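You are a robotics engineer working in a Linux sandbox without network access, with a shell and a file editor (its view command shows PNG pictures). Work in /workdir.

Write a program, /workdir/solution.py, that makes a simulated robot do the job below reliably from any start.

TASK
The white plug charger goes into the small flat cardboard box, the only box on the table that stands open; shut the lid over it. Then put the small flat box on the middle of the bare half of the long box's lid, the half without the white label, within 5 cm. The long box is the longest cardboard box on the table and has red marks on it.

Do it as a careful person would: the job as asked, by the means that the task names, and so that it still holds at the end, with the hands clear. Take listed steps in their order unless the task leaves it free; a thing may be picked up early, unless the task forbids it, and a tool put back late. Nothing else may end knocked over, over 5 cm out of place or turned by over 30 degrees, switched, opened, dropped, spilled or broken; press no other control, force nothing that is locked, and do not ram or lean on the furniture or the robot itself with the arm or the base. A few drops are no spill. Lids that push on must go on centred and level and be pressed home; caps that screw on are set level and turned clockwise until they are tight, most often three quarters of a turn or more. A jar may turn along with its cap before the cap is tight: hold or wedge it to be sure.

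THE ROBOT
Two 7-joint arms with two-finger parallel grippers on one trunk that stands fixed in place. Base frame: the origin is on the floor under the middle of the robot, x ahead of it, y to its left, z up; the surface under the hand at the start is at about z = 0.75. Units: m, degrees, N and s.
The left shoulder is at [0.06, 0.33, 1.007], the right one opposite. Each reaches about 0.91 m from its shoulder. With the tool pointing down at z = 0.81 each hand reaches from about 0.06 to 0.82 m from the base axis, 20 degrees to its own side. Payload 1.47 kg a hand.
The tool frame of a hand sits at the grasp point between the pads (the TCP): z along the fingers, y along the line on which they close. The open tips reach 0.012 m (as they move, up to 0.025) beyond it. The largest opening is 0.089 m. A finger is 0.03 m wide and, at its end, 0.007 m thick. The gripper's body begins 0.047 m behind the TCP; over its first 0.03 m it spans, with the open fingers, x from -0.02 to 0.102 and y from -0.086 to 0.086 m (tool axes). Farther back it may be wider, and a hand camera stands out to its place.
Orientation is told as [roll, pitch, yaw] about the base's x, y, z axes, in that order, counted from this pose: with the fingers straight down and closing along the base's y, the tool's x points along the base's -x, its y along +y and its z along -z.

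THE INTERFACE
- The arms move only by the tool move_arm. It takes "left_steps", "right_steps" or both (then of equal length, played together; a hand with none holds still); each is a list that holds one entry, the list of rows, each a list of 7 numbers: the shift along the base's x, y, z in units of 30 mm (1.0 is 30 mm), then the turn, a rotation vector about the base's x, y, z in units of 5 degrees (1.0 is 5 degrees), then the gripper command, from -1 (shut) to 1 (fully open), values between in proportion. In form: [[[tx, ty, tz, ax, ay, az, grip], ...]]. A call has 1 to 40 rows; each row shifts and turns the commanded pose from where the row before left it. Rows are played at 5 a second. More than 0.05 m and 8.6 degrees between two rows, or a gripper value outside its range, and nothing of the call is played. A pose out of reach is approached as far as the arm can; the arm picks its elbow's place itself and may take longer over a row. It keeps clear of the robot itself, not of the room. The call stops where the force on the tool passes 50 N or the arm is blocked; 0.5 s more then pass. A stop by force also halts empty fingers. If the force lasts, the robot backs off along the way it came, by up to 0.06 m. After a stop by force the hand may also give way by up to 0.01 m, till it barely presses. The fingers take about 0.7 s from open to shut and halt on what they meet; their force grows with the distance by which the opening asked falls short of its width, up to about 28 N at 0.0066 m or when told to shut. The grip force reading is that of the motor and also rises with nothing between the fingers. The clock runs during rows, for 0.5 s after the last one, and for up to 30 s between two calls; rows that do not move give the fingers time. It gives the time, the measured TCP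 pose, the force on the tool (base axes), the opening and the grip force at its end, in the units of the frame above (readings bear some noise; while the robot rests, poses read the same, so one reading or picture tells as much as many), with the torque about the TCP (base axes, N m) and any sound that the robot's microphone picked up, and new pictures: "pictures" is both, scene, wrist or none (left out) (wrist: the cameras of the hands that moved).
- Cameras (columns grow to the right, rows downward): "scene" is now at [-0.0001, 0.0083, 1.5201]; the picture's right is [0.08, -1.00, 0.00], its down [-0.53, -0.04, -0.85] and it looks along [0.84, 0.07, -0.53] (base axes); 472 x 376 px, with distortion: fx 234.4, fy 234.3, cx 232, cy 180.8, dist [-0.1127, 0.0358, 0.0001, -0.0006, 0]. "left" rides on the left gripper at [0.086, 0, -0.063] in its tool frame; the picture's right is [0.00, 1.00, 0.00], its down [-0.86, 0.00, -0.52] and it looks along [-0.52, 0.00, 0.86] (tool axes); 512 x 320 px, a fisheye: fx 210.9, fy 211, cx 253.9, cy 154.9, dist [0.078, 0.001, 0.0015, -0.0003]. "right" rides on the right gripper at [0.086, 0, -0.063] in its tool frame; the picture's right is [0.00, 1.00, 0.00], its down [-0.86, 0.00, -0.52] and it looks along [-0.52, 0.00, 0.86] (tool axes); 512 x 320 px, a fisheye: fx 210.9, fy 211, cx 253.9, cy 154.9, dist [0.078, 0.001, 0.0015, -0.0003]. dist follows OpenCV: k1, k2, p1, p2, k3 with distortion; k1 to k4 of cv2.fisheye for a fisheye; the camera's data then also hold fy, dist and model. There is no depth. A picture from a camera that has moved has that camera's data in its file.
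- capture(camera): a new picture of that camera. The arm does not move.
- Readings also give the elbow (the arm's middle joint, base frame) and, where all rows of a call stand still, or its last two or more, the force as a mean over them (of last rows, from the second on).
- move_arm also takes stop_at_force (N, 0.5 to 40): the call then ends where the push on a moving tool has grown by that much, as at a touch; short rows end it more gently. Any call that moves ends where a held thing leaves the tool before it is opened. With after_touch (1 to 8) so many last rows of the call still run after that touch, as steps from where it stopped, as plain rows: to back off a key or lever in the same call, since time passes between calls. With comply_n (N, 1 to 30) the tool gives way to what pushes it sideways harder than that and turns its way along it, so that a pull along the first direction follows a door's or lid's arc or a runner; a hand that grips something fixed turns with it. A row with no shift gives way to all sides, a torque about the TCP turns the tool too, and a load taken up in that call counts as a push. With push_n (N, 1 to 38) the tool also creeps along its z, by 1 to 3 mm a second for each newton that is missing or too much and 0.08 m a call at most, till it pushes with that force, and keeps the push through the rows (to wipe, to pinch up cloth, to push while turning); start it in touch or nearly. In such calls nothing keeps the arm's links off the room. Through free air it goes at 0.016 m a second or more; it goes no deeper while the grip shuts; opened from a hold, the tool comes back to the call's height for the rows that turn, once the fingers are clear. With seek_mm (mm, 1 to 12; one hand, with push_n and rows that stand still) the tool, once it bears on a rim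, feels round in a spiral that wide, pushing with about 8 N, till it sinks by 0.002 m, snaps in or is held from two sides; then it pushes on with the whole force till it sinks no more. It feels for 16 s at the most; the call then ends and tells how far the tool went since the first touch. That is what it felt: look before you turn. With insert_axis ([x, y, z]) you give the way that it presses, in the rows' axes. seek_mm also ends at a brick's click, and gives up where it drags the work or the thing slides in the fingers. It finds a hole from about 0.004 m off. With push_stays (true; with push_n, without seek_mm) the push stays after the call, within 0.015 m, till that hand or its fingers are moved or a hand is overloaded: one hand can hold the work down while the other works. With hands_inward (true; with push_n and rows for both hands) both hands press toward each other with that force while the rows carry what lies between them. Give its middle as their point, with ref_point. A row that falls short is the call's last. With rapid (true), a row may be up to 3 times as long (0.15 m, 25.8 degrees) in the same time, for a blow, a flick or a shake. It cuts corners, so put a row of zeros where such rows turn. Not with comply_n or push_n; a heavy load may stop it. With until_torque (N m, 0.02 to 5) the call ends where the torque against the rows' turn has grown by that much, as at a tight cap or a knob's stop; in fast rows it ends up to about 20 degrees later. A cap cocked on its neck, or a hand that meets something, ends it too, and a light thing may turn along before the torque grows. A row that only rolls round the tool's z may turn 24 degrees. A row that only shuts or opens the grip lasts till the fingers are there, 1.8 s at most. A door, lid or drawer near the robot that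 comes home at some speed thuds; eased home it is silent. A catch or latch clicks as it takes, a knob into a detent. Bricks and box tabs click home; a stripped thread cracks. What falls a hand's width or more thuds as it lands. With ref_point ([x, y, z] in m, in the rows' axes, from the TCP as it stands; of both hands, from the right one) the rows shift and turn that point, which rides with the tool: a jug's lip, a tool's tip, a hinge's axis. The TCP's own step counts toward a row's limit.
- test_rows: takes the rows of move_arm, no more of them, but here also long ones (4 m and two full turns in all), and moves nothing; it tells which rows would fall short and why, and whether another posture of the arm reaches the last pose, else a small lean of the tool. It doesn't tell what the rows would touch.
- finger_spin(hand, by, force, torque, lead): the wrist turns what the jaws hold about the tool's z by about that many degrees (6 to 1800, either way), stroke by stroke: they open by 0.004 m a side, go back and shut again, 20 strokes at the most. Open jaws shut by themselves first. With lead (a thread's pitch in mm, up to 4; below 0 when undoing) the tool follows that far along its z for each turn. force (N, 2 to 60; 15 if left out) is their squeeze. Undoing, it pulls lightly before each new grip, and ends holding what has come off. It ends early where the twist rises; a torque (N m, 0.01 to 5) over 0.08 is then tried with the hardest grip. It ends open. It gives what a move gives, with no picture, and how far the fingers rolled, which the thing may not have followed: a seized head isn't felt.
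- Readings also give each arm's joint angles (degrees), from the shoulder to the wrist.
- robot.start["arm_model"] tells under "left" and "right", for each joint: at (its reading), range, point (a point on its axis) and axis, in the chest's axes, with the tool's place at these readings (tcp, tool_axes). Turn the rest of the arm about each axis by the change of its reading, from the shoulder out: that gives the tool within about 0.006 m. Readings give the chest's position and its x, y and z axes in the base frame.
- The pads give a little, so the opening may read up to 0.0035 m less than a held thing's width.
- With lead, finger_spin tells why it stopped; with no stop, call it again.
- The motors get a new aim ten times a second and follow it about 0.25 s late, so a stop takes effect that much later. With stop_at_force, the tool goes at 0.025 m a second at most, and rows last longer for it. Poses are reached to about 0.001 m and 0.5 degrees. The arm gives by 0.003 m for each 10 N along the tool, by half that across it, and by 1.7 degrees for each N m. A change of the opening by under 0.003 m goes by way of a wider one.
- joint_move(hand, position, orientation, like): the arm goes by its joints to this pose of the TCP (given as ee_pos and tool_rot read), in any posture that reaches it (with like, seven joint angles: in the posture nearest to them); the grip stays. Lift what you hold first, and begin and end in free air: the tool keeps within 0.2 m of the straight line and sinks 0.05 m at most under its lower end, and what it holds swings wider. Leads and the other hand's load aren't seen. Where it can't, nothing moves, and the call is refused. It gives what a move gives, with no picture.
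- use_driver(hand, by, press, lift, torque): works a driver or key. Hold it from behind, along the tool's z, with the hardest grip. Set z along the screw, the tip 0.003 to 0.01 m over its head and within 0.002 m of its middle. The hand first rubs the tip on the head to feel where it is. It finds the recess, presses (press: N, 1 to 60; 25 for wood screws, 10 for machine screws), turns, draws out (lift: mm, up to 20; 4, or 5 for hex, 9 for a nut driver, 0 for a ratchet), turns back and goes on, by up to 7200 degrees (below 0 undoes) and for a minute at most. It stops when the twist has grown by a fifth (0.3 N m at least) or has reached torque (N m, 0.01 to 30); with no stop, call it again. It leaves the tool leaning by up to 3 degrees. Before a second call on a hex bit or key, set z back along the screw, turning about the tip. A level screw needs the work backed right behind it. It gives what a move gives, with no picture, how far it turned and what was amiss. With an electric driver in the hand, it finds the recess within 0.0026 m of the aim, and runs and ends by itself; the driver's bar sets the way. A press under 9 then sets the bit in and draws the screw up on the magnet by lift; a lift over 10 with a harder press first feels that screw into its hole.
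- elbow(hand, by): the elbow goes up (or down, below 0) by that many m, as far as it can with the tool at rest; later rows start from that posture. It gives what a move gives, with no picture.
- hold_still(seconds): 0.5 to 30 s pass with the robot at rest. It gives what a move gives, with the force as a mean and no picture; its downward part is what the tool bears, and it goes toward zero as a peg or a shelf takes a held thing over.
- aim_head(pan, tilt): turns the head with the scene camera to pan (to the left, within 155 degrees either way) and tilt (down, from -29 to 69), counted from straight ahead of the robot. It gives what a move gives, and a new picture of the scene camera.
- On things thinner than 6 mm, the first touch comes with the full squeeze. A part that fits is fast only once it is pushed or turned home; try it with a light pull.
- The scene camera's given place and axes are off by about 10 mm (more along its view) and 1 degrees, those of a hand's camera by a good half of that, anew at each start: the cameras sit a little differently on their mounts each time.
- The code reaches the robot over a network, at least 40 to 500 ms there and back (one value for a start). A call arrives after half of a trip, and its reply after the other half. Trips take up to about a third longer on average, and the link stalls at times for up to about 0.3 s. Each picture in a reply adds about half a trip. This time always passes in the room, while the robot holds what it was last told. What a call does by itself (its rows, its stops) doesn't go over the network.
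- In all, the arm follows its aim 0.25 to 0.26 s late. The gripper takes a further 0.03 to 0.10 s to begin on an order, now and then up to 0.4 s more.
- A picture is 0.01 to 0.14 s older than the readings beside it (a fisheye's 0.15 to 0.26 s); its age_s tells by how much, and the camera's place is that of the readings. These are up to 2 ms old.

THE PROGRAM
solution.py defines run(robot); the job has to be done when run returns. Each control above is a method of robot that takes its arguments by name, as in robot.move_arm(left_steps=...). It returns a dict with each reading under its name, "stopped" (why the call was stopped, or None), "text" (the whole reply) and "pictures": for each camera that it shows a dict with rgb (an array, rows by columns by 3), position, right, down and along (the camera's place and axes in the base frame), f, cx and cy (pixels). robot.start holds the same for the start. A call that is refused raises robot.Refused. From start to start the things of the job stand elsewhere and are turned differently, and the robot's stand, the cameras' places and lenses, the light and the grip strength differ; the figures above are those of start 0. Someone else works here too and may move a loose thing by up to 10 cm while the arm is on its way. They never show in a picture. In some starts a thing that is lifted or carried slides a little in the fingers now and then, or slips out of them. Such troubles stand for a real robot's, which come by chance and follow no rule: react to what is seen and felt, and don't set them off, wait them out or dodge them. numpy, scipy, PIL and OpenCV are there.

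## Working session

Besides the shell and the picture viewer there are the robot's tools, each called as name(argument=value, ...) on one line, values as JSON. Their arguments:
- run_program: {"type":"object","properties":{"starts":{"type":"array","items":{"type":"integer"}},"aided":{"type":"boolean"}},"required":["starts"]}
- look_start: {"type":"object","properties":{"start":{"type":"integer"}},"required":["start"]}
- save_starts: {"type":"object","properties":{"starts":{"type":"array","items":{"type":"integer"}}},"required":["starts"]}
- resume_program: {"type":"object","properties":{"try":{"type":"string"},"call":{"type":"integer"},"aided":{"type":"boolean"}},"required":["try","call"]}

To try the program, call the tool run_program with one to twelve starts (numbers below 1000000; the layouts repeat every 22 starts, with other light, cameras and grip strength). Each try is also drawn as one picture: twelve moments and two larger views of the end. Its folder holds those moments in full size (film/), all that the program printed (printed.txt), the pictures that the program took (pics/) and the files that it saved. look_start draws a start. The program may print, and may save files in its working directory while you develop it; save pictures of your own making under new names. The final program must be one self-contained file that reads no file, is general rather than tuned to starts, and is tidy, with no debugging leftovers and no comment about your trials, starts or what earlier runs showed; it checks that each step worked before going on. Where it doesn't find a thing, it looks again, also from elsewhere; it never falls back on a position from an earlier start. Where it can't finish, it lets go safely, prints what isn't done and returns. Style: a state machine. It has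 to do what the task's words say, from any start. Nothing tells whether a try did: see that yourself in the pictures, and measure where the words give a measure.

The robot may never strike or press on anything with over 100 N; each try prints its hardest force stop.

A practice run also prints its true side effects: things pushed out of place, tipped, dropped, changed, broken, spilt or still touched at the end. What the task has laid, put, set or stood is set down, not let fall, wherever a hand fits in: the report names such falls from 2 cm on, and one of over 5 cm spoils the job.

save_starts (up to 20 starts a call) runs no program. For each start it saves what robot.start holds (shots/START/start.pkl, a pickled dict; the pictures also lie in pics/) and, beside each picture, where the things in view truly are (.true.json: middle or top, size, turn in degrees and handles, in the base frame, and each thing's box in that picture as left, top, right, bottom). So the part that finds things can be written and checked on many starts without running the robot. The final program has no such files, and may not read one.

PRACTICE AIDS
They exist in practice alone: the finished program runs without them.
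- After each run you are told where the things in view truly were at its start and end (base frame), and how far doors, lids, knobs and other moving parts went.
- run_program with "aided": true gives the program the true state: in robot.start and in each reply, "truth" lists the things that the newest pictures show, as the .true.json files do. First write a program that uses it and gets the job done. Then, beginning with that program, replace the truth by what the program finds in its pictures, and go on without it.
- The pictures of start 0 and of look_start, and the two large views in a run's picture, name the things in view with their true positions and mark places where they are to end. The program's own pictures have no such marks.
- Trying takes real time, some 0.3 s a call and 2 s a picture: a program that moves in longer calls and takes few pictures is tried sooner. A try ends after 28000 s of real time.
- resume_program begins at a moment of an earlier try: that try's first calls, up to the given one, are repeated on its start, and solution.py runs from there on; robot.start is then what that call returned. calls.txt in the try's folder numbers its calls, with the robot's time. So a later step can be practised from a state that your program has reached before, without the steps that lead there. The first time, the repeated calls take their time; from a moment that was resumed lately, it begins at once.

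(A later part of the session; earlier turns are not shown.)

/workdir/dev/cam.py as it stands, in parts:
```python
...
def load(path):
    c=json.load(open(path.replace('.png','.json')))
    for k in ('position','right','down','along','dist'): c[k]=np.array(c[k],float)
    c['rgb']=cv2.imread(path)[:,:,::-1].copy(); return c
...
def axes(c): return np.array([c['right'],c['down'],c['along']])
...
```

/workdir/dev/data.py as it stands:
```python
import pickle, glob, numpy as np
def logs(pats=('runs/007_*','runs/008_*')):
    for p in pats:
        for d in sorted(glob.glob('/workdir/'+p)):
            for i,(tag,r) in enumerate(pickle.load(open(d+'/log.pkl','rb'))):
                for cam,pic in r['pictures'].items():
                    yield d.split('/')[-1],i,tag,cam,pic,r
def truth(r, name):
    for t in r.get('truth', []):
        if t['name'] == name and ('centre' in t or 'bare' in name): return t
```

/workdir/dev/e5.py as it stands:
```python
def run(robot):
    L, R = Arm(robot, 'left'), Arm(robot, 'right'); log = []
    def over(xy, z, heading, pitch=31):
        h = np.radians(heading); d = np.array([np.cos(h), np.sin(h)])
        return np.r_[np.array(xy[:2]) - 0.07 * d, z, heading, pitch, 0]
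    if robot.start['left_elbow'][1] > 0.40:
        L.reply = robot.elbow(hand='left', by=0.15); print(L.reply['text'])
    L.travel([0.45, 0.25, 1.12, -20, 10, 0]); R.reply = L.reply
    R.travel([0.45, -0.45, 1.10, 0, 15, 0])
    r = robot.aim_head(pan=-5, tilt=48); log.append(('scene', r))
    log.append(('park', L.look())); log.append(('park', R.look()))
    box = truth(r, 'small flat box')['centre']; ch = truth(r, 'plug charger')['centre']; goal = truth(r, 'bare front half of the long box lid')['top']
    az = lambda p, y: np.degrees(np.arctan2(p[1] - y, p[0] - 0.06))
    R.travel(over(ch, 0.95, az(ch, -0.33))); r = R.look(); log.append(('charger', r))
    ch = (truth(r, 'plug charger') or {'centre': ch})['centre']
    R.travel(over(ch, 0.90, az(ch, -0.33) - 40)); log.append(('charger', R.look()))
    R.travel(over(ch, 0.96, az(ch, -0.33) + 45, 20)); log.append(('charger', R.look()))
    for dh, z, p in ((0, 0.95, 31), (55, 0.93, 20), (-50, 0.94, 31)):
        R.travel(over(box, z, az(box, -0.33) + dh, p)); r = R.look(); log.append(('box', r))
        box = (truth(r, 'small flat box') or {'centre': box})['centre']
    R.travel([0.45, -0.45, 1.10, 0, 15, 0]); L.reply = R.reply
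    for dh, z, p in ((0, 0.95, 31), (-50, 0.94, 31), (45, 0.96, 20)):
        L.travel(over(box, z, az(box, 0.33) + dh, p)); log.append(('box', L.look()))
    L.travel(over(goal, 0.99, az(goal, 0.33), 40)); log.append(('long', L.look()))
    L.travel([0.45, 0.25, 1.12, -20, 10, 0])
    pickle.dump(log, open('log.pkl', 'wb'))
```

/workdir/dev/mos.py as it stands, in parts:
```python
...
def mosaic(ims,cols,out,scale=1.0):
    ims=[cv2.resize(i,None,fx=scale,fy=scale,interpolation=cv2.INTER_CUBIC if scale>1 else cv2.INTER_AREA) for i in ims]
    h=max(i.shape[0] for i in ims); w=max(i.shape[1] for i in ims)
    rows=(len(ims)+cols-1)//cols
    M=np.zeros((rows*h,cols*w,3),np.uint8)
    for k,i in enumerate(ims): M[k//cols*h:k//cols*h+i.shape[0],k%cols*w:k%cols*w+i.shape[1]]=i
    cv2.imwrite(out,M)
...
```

View /tmp/a.png

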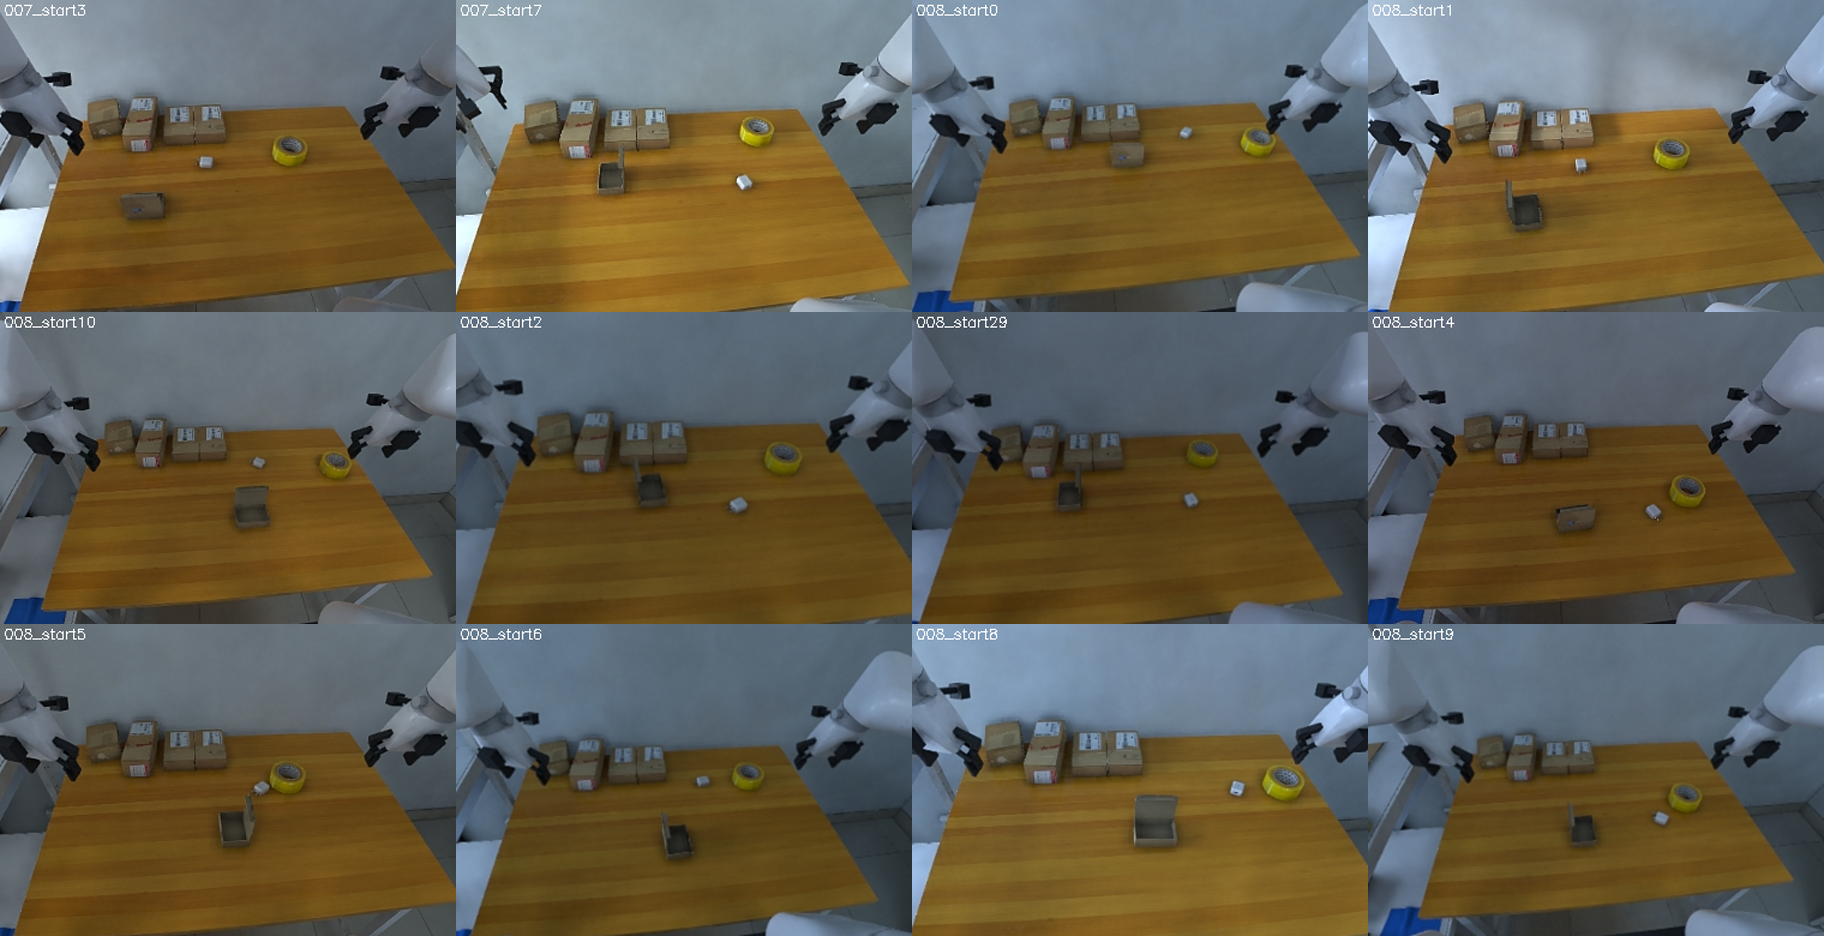

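View /tmp/b.png

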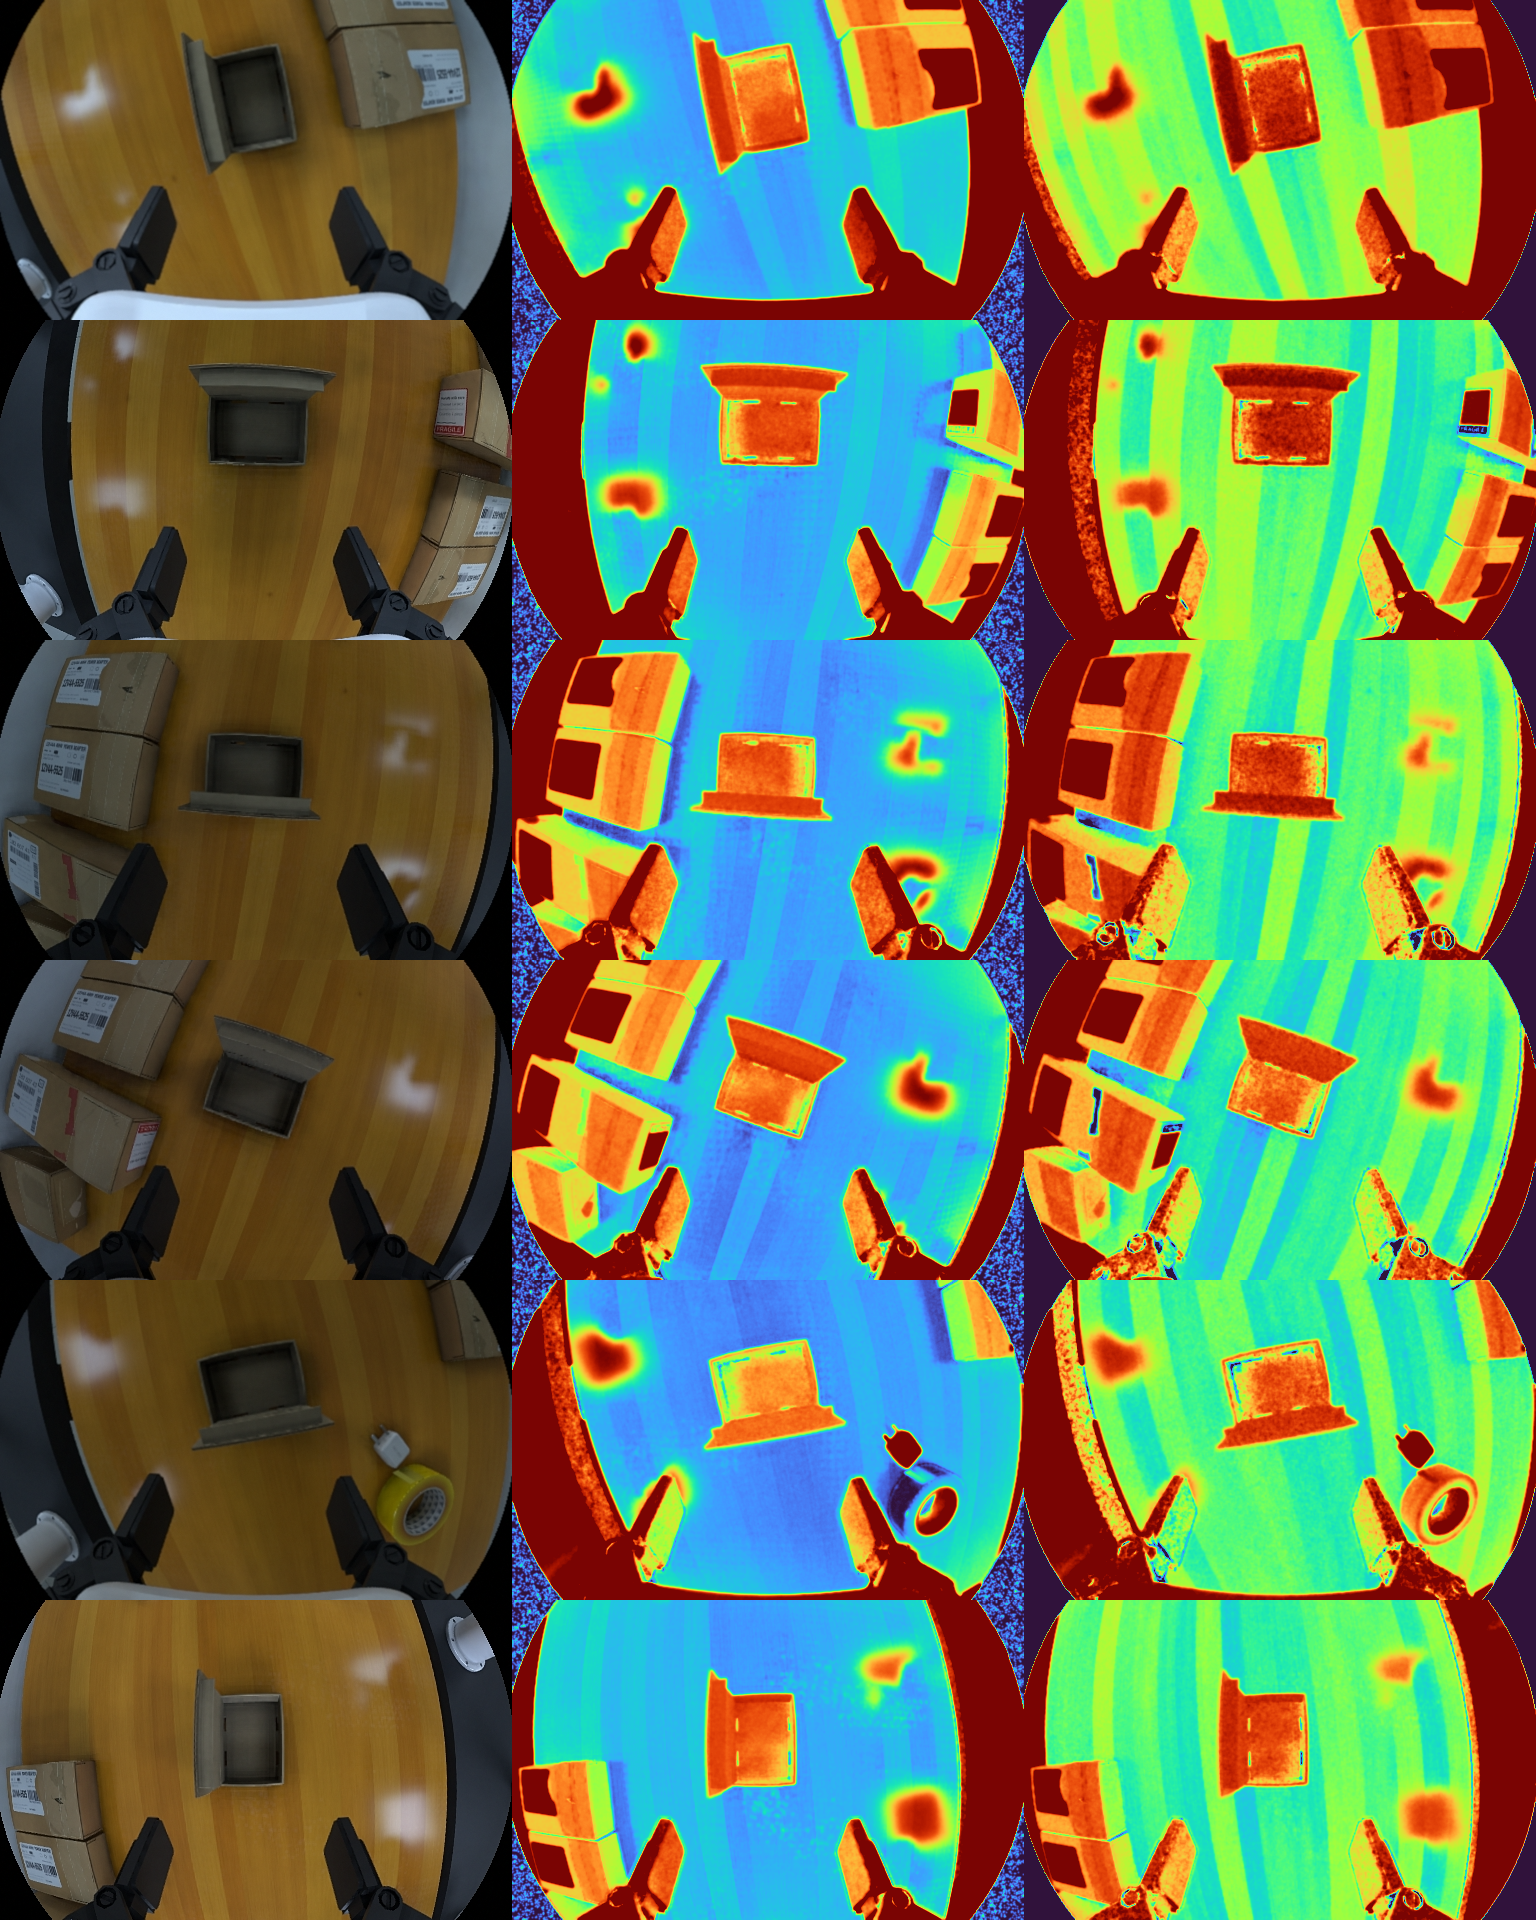

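```bash
cd /workdir && cat > dev/vis0.py <<'EOF'
import numpy as np, cv2
from scipy.spatial.transform import Rotation
from scipy.optimize import least_squares
TABLE=0.75
def spin(yaw): 
    c,s=np.cos(np.radians(yaw)),np.sin(np.radians(yaw)); return np.array([[c,-s,0],[s,c,0],[0,0,1]])
def cuboid(x,y,z): return np.array([[a,b,c] for a in x for b in y for c in z],float)
class View:
    def __init__(self, picture, mount=np.zeros(6)):
        self.lens=picture
        self.rgb=picture['rgb'].astype(np.float32)
        self.yellow=self.rgb[...,0]-self.rgb[...,2]
        self.set(mount)
    def set(self,mount):
        p=self.lens; axes=np.array([p['right'],p['down'],p['along']])
        self.position=p['position']+mount[:3]@axes
        self.axes=Rotation.from_rotvec(mount[3:]).as_matrix().T@axes
    def project(self,points):
        x,y,z=np.moveaxis((points-self.position)@self.axes.T,-1,0); k=self.lens['dist']
        r=np.hypot(x,y)+1e-9; t=np.arctan2(r,z); s=t*(1+k[0]*t**2+k[1]*t**4+k[2]*t**6+k[3]*t**8)/r
        return np.stack([self.lens['f']*x*s+self.lens['cx'],self.lens['fy']*y*s+self.lens['cy']],-1)
    def sample(self,image,uv):
        uv=uv.astype(np.float32); return cv2.remap(image,uv[...,0],uv[...,1],cv2.INTER_LINEAR)
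    def outline(self,parts,spacing=3.0):
        allv=np.vstack(parts); a=allv.mean(0)-self.position; a/=np.linalg.norm(a)
        u=np.cross(a,[0.3,0.9,0.1]); u/=np.linalg.norm(u); B=np.array([u,np.cross(a,u),a])
        flat=lambda P:(lambda q:q[:,:2]/q[:,2:])((P-self.position)@B.T)
        F=flat(allv).astype(np.float32); uv=self.project(allv); off=np.cumsum([0]+[len(p) for p in parts])
        hulls=[cv2.convexHull(F[o:e],returnPoints=False).ravel()+o for o,e in zip(off,off[1:])]
        W=[];D=[];own=[]
        for n,h in enumerate(hulls):
            for i,j in zip(h,np.roll(h,-1)):
                m=int(np.linalg.norm(uv[i]-uv[j])/spacing)
                for t in (np.arange(m)+0.5)/max(m,1):
                    w=np.zeros(len(allv)); w[i]=1-t; w[j]=t; W.append(w); D.append(allv[j]-allv[i]); own.append(n)
        W=np.array(W); P=W@allv; D=np.array(D); f=flat(P); keep=np.ones(len(P),bool); own=np.array(own)
        for n,h in enumerate(hulls):
            e=np.roll(F[h],-1,0)-F[h]; e/=np.linalg.norm(e,axis=1)[:,None]+1e-12; d=f[:,None]-F[h]
            inside=(e[:,0]*d[...,1]-e[:,1]*d[...,0]).min(1)>-2.0/self.lens['f']
            keep&=~inside|(own==n)
        t=self.project(P+0.01*D)-self.project(P); t/=np.linalg.norm(t,axis=1)[:,None]
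        return W[keep],np.stack([t[:,1],-t[:,0]],1)[keep]
    def edges(self,uv,n,reach):
        s=np.arange(-reach-2,reach+2.01,0.5)
        pr=self.sample(self.yellow,uv[:,None]+s[:,None]*n[:,None])
        step=pr[:,6:]+pr[:,5:-1]-pr[:,1:-5]-pr[:,:-6]; s=s[3:-3]
        k=np.clip(step.argmax(1),1,len(s)-2); i=np.arange(len(k))
        a,b,c=step[i,k-1],step[i,k],step[i,k+1]
        off=s[k]+0.25*np.clip((a-c)/np.minimum(a-2*b+c,-1e-6),-2,2)
        return off,b/2/np.maximum(pr[i,k+6],15)
def small_box(p,d):
    x,y,yaw,lid=p; L,Wd,H,hy,hz,ll,lw,fl,fw,fp=d
    body=cuboid((-L/2,L/2),(-Wd/2,Wd/2),(0,H))
    c,s=np.cos(np.radians(lid)),np.sin(np.radians(lid)); Rl=np.array([[1,0,0],[0,c,s],[0,-s,c]])
    top=cuboid((-lw/2,lw/2),(-ll,0),(-0.001,0.001))@Rl.T+[0,hy,hz]
    flap=cuboid((-fw/2,fw/2),(-fp-0.001,-fp+0.001),(-fl,0))@Rl.T+[0,hy,hz]
    return [q@spin(yaw).T+[x,y,TABLE] for q in (body,top,flap)]
def draw(v,parts,s=4,pad=25):
    W,n=v.outline(parts); uv=v.project(W@np.vstack(parts)); lo=np.maximum(uv.min(0).astype(int)-pad,0); hi=uv.max(0).astype(int)+pad
    im=v.rgb[lo[1]:hi[1],lo[0]:hi[0],::-1]; im=cv2.resize((255*(im/255)**0.6).astype(np.uint8),None,fx=s,fy=s,interpolation=cv2.INTER_CUBIC)
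    for q in (uv-lo+0.5)*s-0.5: cv2.circle(im,(int(round(q[0])),int(round(q[1]))),1,(0,255,0),-1)
    return im
EOF
cat > dev/ba.py <<'EOF'
import sys; sys.path.insert(0,'/workdir/dev')
from data import *; from vis0 import *; from mos import mosaic
np.set_printoptions(precision=2,suppress=True,linewidth=170)
V=[];runs=[];T={}
for d,i,tag,cam,pic,r in logs():
    if tag=='box':
        if d not in runs: runs.append(d)
        t=truth(r,'small flat box'); T[d]=[t['centre'][0],t['centre'][1],t['yaw'],95]
        V.append((runs.index(d),int(cam=='right'),View(pic)))
N=len(runs); d0=np.array([.116,.082,.034,.039,.035,.082,.116,.012,.104,.077])
def unpack(x): return d0+x[:10]/1000, x[10:10+N*12].reshape(N,2,6)*[.001,.001,.001,.00175,.00175,.00175], x[10+N*12:].reshape(N,4)*[.001,.001,1,1]+[T[d] for d in runs]
x=np.zeros(10+N*16)
from scipy.sparse import lil_matrix
for reach in (14,8,4,2.5,2.5):
    D,M,P=unpack(x); obs=[]
    for k,c,v in V:
        v.set(M[k,c]); parts=small_box(P[k],D); W,n=v.outline(parts); uv=v.project(W@np.vstack(parts)); off,con=v.edges(uv,n,reach); g=con>0.3
        obs.append((W[g],n[g],(uv+n*off[:,None])[g]))
    def res(x):
        D,M,P=unpack(x); out=[]
        for (k,c,v),(W,n,t) in zip(V,obs):
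            v.set(M[k,c]); out.append(((v.project(W@np.vstack(small_box(P[k],D)))-t)*n).sum(1))
        return np.concatenate(out+[x[:10]*0.3,x[10:10+N*12]/5,(x[10+N*12:].reshape(N,4)*[2,2,2,10]).ravel()])
    S=lil_matrix((len(res(x)),len(x))); o=0
    for (k,c,v),(W,n,t) in zip(V,obs):
        S[o:o+len(W),:10]=1; S[o:o+len(W),10+k*12+c*6:16+k*12+c*6]=1; S[o:o+len(W),10+N*12+k*4:14+N*12+k*4]=1; o+=len(W)
    for j in range(len(x)): S[o+j,j]=1
    r=least_squares(res,x,jac_sparsity=S,loss='soft_l1',f_scale=0.5,max_nfev=15,x_scale='jac'); x=r.x
    print(reach,np.median(np.abs(r.fun[:o])),np.sqrt(np.mean(r.fun[:o]**2)),o)
D,M,P=unpack(x); print(D*1000)
for k in range(N): print(runs[k],x[10:10+N*12].reshape(N,12)[k],x[10+N*12:].reshape(N,4)[k])
pickle.dump((D,{(runs[k],c):M[k,i] for k in range(N) for i,c in enumerate(('left','right'))},dict(zip(runs,P))),open('/workdir/dev/ba.pkl','wb'))
ims=[]
for k,c,v in V[::9]:
    v.set(M[k,c]); ims.append(draw(v,small_box(P[k],D),2.6,10))
mosaic(ims,4,'/tmp/a.png')
EOF
time python3 dev/ba.py
```

```text
14 0.32502991697199723 1.3827078187865627 8832
8 0.3232377854985624 0.7751987915953626 7629
4 0.303002384048347 0.4987053422772404 8975
2.5 0.3079458491343391 0.4988247202763092 8958
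2.5 0.30820734069596195 0.49859019747655126 9029
[115.37  82.87  31.76  39.27  32.89  81.59 116.69  15.36  96.88  76.29]
007_start3 [ 7.12 -2.19 -4.05  1.1  -3.48 -1.08  0.25 -5.69 -1.8   5.    1.61 -2.12] [-0.17 -0.43 -0.34 -0.01]
007_start7 [ 3.09  2.18 -3.12  0.06  0.93  2.89 -1.79 -2.61 -7.55 -6.81  5.   -3.28] [ 0.08 -0.43 -0.48  0.03]
008_start0 [ 3.31 -3.54 -3.54  3.6  -0.45  2.52  1.98  7.84 -2.1   1.07 -2.96 -1.16] [ 0.47 -0.23 -0.09 -0.  ]
008_start1 [ 1.66  4.74  2.35  2.99 -2.43 10.21 -4.58 -3.08 -6.57  2.33  0.93  5.23] [ 0.31  0.25 -0.94  0.04]
008_start10 [ 1.16  1.1   5.64 -1.18  4.36 -1.55 -5.9  -4.02 -0.29 -3.05  8.85  5.51] [-0.36 -0.23 -0.29 -0.16]
008_start2 [ 2.78  2.28 12.65 -0.41 -7.27  1.25  7.21  5.92 -9.47  1.96  0.57  1.38] [ 0.09 -0.29  0.03  0.04]
008_start29 [-0.2  -3.63 -2.99 -2.26 -2.79 -2.46 -3.7   0.7   0.19 -1.87 -0.57  1.53] [-0.43  0.59 -0.59  0.01]
008_start4 [ 1.37 -0.6  -2.25  8.65  1.38  0.19  1.57  1.67 -3.71  1.04  3.24  0.77] [ 0.09  0.42 -0.6   0.  ]
008_start5 [-3.43  6.98 12.68  0.98  7.01 -2.54  2.98  2.8  -2.1  -1.16 -1.42 -6.06] [-0.98 -0.5  -0.13 -0.01]
008_start6 [ -0.86  -1.27   0.48   1.61  -1.18   0.08   0.54   1.13 -10.2    3.54  -0.32   1.23] [-0.45  0.05 -0.63  0.05]
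008_start8 [ 2.57 -7.9  -1.9   3.41  4.65 -2.1  -4.3  -1.5  -3.53 -0.31  9.31 -0.04] [-0.09  0.33 -0.24 -0.05]
008_start9 [ -0.58   3.61  -4.49   0.18  -1.31   7.33  -2.19   2.61 -22.71   0.43   0.29   5.55] [-0.    0.91 -0.72  0.02]
real	0m21.254s
user	0m18.964s
sys	0m2.356s
```

View /tmp/a.png

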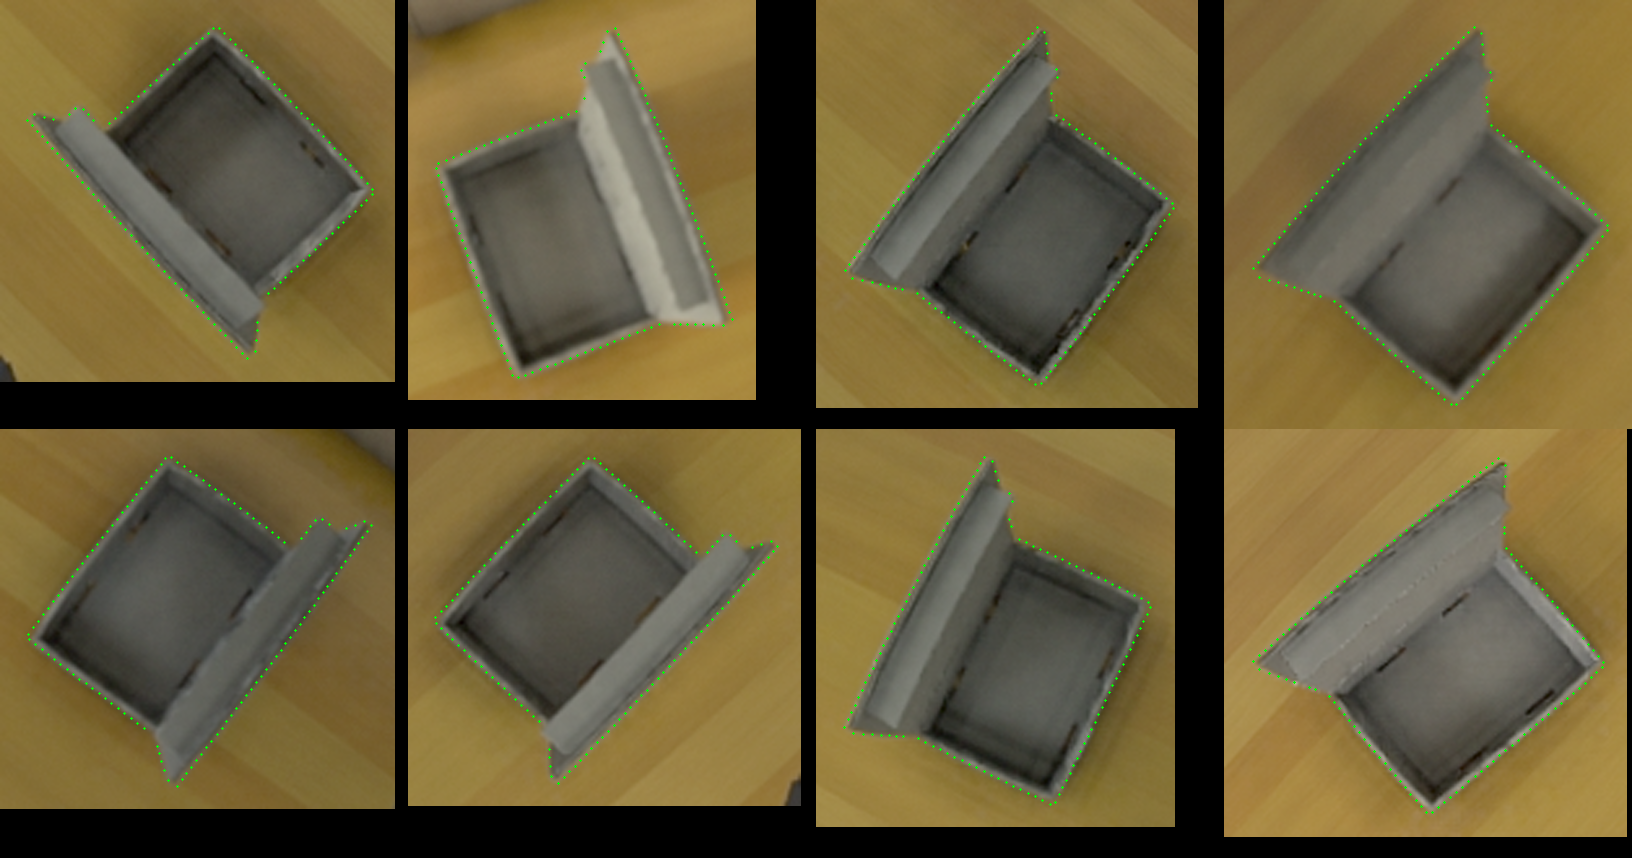

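```bash
cd /workdir && cat > dev/fing.py <<'EOF'
import sys; sys.path.insert(0,'/workdir/dev')
from data import *; from vis0 import *; from mos import mosaic; from base import rpy
D,M,P=pickle.load(open('/workdir/dev/ba.pkl','rb'))
ims=[]
for d,i,tag,cam,pic,r in logs():
    if (d,i) in (('007_start7',6),('008_start8',9),('008_start9',6),('008_start5',9)):
        v=View(pic,M[d,cam]); R=rpy(*r[cam+'_tool_rot']); p=np.array(r[cam+'_ee_pos']); w=r[cam+'_grip_width']/2
        print(d,cam,w,(pic['position']-p)@R,(np.array([pic['right'],pic['down'],pic['along']])@R).round(4).tolist(),pic['f'],pic['cx'],pic['cy'])
        for sg in (-1,1):
            parts=[cuboid((-.015,.015),(sg*w,sg*(w+.007)),(-0.026,.012))@R.T+p]
            ims.append(draw(v,parts,4,14))
mosaic(ims,4,'/tmp/a.png')
EOF
python3 dev/fing.py
```

```text
007_start7 right 0.0445 [ 0.08641048  0.00039454 -0.06279207] [[-0.0006, 0.9999, 0.0006], [-0.8557, -0.0002, -0.5174], [-0.5174, -0.0008, 0.8557]] 210.9 253.9 154.9
008_start5 left 0.04435 [ 0.0862462   0.00078264 -0.06309144] [[0.0003, 1.0, -0.0], [-0.8556, 0.0003, -0.5177], [-0.5176, 0.0002, 0.8556]] 210.9 253.9 154.9
008_start8 left 0.0445 [ 0.08591969  0.00033071 -0.06363676] [[-0.0016, 1.0, 0.0002], [-0.8554, -0.0013, -0.5179], [-0.5179, -0.001, 0.8555]] 210.9 253.9 154.9
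008_start9 right 0.0445 [ 0.08235707 -0.00035076 -0.05624393] [[-0.0013, 1.0, 0.0009], [-0.8553, -0.0006, -0.5182], [-0.5181, -0.0015, 0.8553]] 210.9 253.9 154.9
```

View /tmp/a.png

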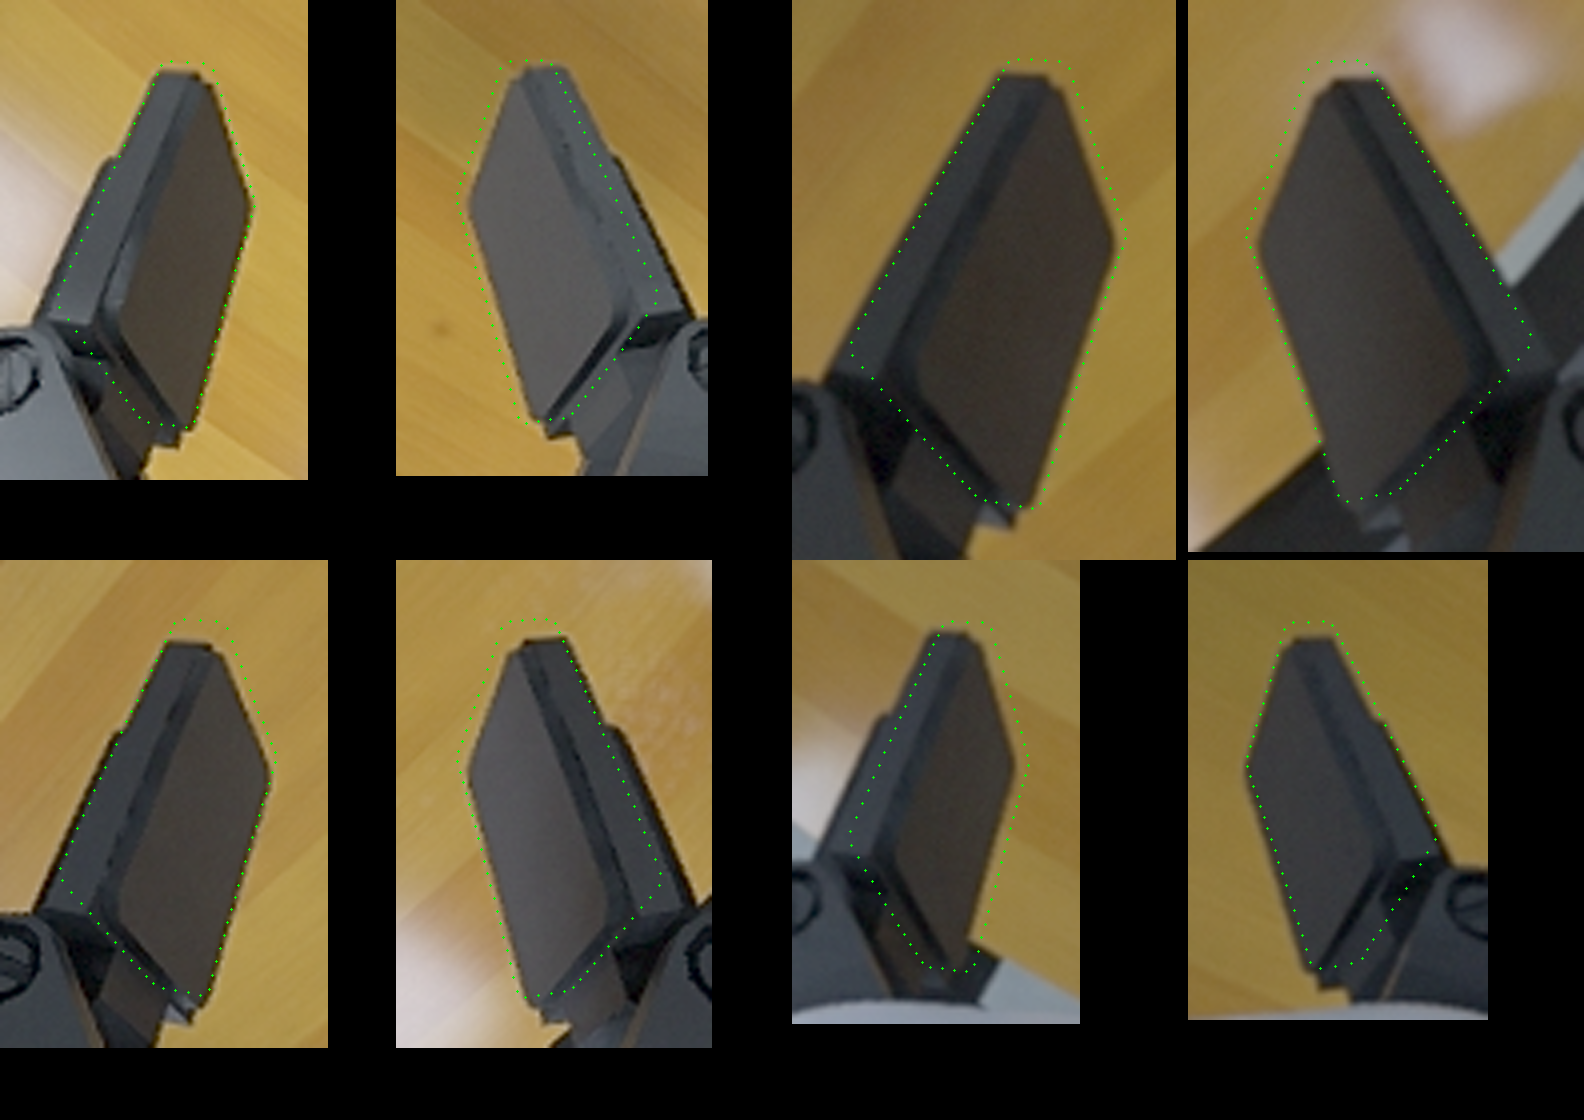

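```bash
cd /workdir && python3 - <<'EOF'
import sys; sys.path.insert(0,'/workdir/dev')
from data import *; from base import rpy
np.set_printoptions(precision=2,suppress=True,linewidth=170)
G={}
for d,i,tag,cam,pic,r in logs():
    if cam!='scene':
        R=rpy(*r[cam+'_tool_rot']); p=np.array(r[cam+'_ee_pos'])
        G.setdefault((d,cam),[]).append((pic['position']-p)@R*1000)
    elif d[-1] in '0123': print(d,pic['f'],pic['cx'],pic['cy'],pic['dist'],pic['rgb'].shape)
for k,v in G.items(): print(k,np.mean(v,0),np.std(v,0))
EOF
```

```text
007_start3 242.3 232.0 180.8 [-0.11  0.04  0.   -0.    0.  ] (376, 472, 3)
008_start0 234.4 232.0 180.8 [-0.11  0.04  0.   -0.    0.  ] (376, 472, 3)
008_start1 250.5 232.0 180.8 [-0.11  0.04  0.   -0.    0.  ] (376, 472, 3)
008_start10 213.9 232.0 180.8 [-0.11  0.04  0.   -0.    0.  ] (376, 472, 3)
008_start2 261.3 232.0 180.8 [-0.11  0.04  0.   -0.    0.  ] (376, 472, 3)
('007_start3', 'left') [ 86.34   0.43 -63.13] [0.15 0.21 0.17]
('007_start3', 'right') [ 85.82   0.12 -62.93] [0.22 0.19 0.08]
('007_start7', 'left') [ 86.31  -0.29 -63.26] [0.42 0.34 0.19]
('007_start7', 'right') [ 86.28   0.11 -62.76] [0.12 0.28 0.21]
('008_start0', 'left') [ 86.71  -0.27 -63.04] [0.33 0.26 0.17]
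('008_start0', 'right') [ 86.4    0.2  -62.59] [0.17 0.29 0.16]
('008_start1', 'left') [ 86.16  -0.5  -63.12] [0.18 0.15 0.12]
('008_start1', 'right') [ 86.31  -0.03 -62.78] [0.13 0.22 0.07]
('008_start10', 'left') [ 85.8    0.45 -63.56] [0.32 0.33 0.2 ]
('008_start10', 'right') [ 85.75  -0.31 -62.96] [0.2  0.31 0.17]
('008_start2', 'left') [ 86.37   0.54 -63.3 ] [0.23 0.16 0.2 ]
('008_start2', 'right') [ 85.64   0.18 -62.97] [0.12 0.21 0.14]
('008_start29', 'left') [ 85.81  -0.27 -63.57] [0.16 0.29 0.22]
('008_start29', 'right') [ 86.09  -0.41 -62.81] [0.32 0.27 0.24]
('008_start4', 'left') [ 86.64  -0.34 -63.09] [0.21 0.28 0.2 ]
('008_start4', 'right') [ 86.38   0.29 -62.6 ] [0.26 0.29 0.19]
('008_start5', 'left') [ 86.17   0.51 -63.29] [0.41 0.16 0.11]
('008_start5', 'right') [ 85.83   0.03 -63.02] [0.2  0.26 0.17]
('008_start6', 'left') [ 86.13   0.49 -63.33] [0.32 0.11 0.25]
('008_start6', 'right') [ 85.64  -0.01 -62.87] [0.22 0.29 0.13]
('008_start8', 'left') [ 85.81   0.06 -63.4 ] [0.12 0.32 0.2 ]
('008_start8', 'right') [ 85.84  -0.43 -62.96] [0.26 0.18 0.28]
('008_start9', 'left') [ 86.06  -0.41 -63.48] [0.21 0.33 0.17]
('008_start9', 'right') [ 82.22  -0.37 -56.24] [0.27 0.26 0.17]
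```

```bash
cd /workdir && cat > dev/fing2.py <<'EOF'
import sys; sys.path.insert(0,'/workdir/dev')
from data import *; from vis0 import *; from mos import mosaic; from base import rpy
from scipy.sparse import lil_matrix
np.set_printoptions(precision=2,suppress=True,linewidth=170)
D,M,P=pickle.load(open('/workdir/dev/ba.pkl','rb'))
V=[];keys=list(M)
for d,i,tag,cam,pic,r in logs():
    if tag=='box':
        V.append((keys.index((d,cam)),View(pic),rpy(*r[cam+'_tool_rot']),np.array(r[cam+'_ee_pos']),r[cam+'_grip_width']/2))
d0=np.array([.015,-.015,.001,.007,.0105,.008,.012,.001])
def fingers(d,R,p,w):
    out=[]
    for s in (-1,1):
        out+=[cuboid((d[0],d[1]),(s*(w+d[2]),s*(w+d[3])),(-0.026,d[4])),cuboid((-d[5],d[5]),(s*(w+.005),s*(w+d[6])),(-0.026,d[7]))]
    return [q@R.T+p for q in out]
U=np.array([.001,.001,.001,.00175,.00175,.00175]); N=len(keys); x=np.zeros(8+6*N); M0=np.array([M[k] for k in keys])
for reach in (5,3,2,2):
    obs=[]
    for k,v,R,p,w in V:
        v.set(M0[k]+x[8:].reshape(N,6)[k]*U); parts=fingers(d0+x[:8]/1000,R,p,w); W,n=v.outline(parts); X=W@np.vstack(parts); uv=v.project(X); off,con=v.edges(uv,n,reach); g=(con>0.5)&(((X-p)@R)[:,2]>-0.024)
        obs.append((W[g],n[g],(uv+n*off[:,None])[g]))
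    def res(x):
        out=[]
        for (k,v,R,p,w),(W,n,t) in zip(V,obs):
            v.set(M0[k]+x[8:].reshape(N,6)[k]*U); out.append(((v.project(W@np.vstack(fingers(d0+x[:8]/1000,R,p,w)))-t)*n).sum(1))
        return np.concatenate(out+[x[:8]*.3,(x[8:].reshape(N,6)*[1.5,1.5,1.5,1.5,1.5,1.5]).ravel()])
    S=lil_matrix((len(res(x)),len(x))); o=0
    for (k,*_),(W,n,t) in zip(V,obs):
        S[o:o+len(W),:8]=1; S[o:o+len(W),8+k*6:14+k*6]=1; o+=len(W)
    for j in range(len(x)): S[o+j,j]=1
    r=least_squares(res,x,jac_sparsity=S,loss='soft_l1',f_scale=0.5,max_nfev=15,x_scale='jac'); x=r.x
    print(reach,np.median(np.abs(r.fun[:o])),np.sqrt(np.mean(r.fun[:o]**2)),o)
print(d0*1000+x[:8]); print(x[8:].reshape(N,6).mean(0),x[8:].reshape(N,6).std(0))
# charger
V=[];runs=[];T={}
for d,i,tag,cam,pic,r in logs():
    if tag=='charger':
        if d not in runs: runs.append(d)
        t=truth(r,'plug charger'); T[d]=[t['centre'][0],t['centre'][1],t['yaw']]
        V.append((runs.index(d),View(pic,M[d,cam])))
def charger(p,d):
    b0,b1,w,h,c,tip,py,pr=d
    body=np.vstack([cuboid((b0,b1),(c-w,w-c),(c,h-c)),cuboid((b0+c,b1-c),(-w,w),(c,h-c)),cuboid((b0+c,b1-c),(c-w,w-c),(0,h))])
    return [q@spin(p[2]).T+[p[0],p[1],TABLE] for q in [body]+[cuboid((b1-.002,tip),(s*py-pr,s*py+pr),(.012-pr,.012+pr)) for s in (-1,1)]]
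d0=np.array([-.031,.014,.018,.024,.003,.031,.0095,.0018]); N=len(runs); x=np.zeros(8+3*N); P0=np.array([T[d] for d in runs]); U=[.001,.001,1]
for reach in (5,3,2,2):
    obs=[]
    for k,v in V:
        parts=charger(P0[k]+x[8:].reshape(N,3)[k]*U,d0+x[:8]/1000); W,n=v.outline(parts,1.5); uv=v.project(W@np.vstack(parts)); off,con=v.edges(uv,n,reach); g=(con>0.3)
        obs.append((W[g],n[g],(uv+n*off[:,None])[g]))
    def res(x):
        return np.concatenate([((v.project(W@np.vstack(charger(P0[k]+x[8:].reshape(N,3)[k]*U,d0+x[:8]/1000)))-t)*n).sum(1) for (k,v),(W,n,t) in zip(V,obs)]+[x[:8]*.5,x[8:]*2])
    r=least_squares(res,x,loss='soft_l1',f_scale=0.5,max_nfev=15,x_scale='jac'); x=r.x
    print(reach,np.median(np.abs(r.fun)))
print(d0*1000+x[:8]); print(x[8:].reshape(N,3).std(0))
mosaic([draw(v,charger(P0[k]+x[8:].reshape(N,3)[k]*U,d0+x[:8]/1000),4,6) for k,v in V[::3]],6,'/tmp/a.png')
EOF
python3 dev/fing2.py
```

```text
5 0.3355462792118364 0.6558437521132053 5971
3 0.345958229554301 0.7602028082755076 5466
2 0.3406085221012289 0.6961075209088471 5453
2 0.34441764441411005 0.7045431090695685 5712
[-21.97 -65.89  22.51  33.96  47.35  -6.48  51.09   9.97]
[ 0.15  0.24  0.27  0.01 -0.01 -1.29] [1.17 2.06 3.09 0.12 0.24 2.12]
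5 0.19527224253357633
3 0.17574997733277842
2 0.17581111933432514
2 0.17559080366941232
[-31.71  12.43  18.53  25.14   4.61  30.32   9.46   2.39]
[0.46 0.4  0.38]
```

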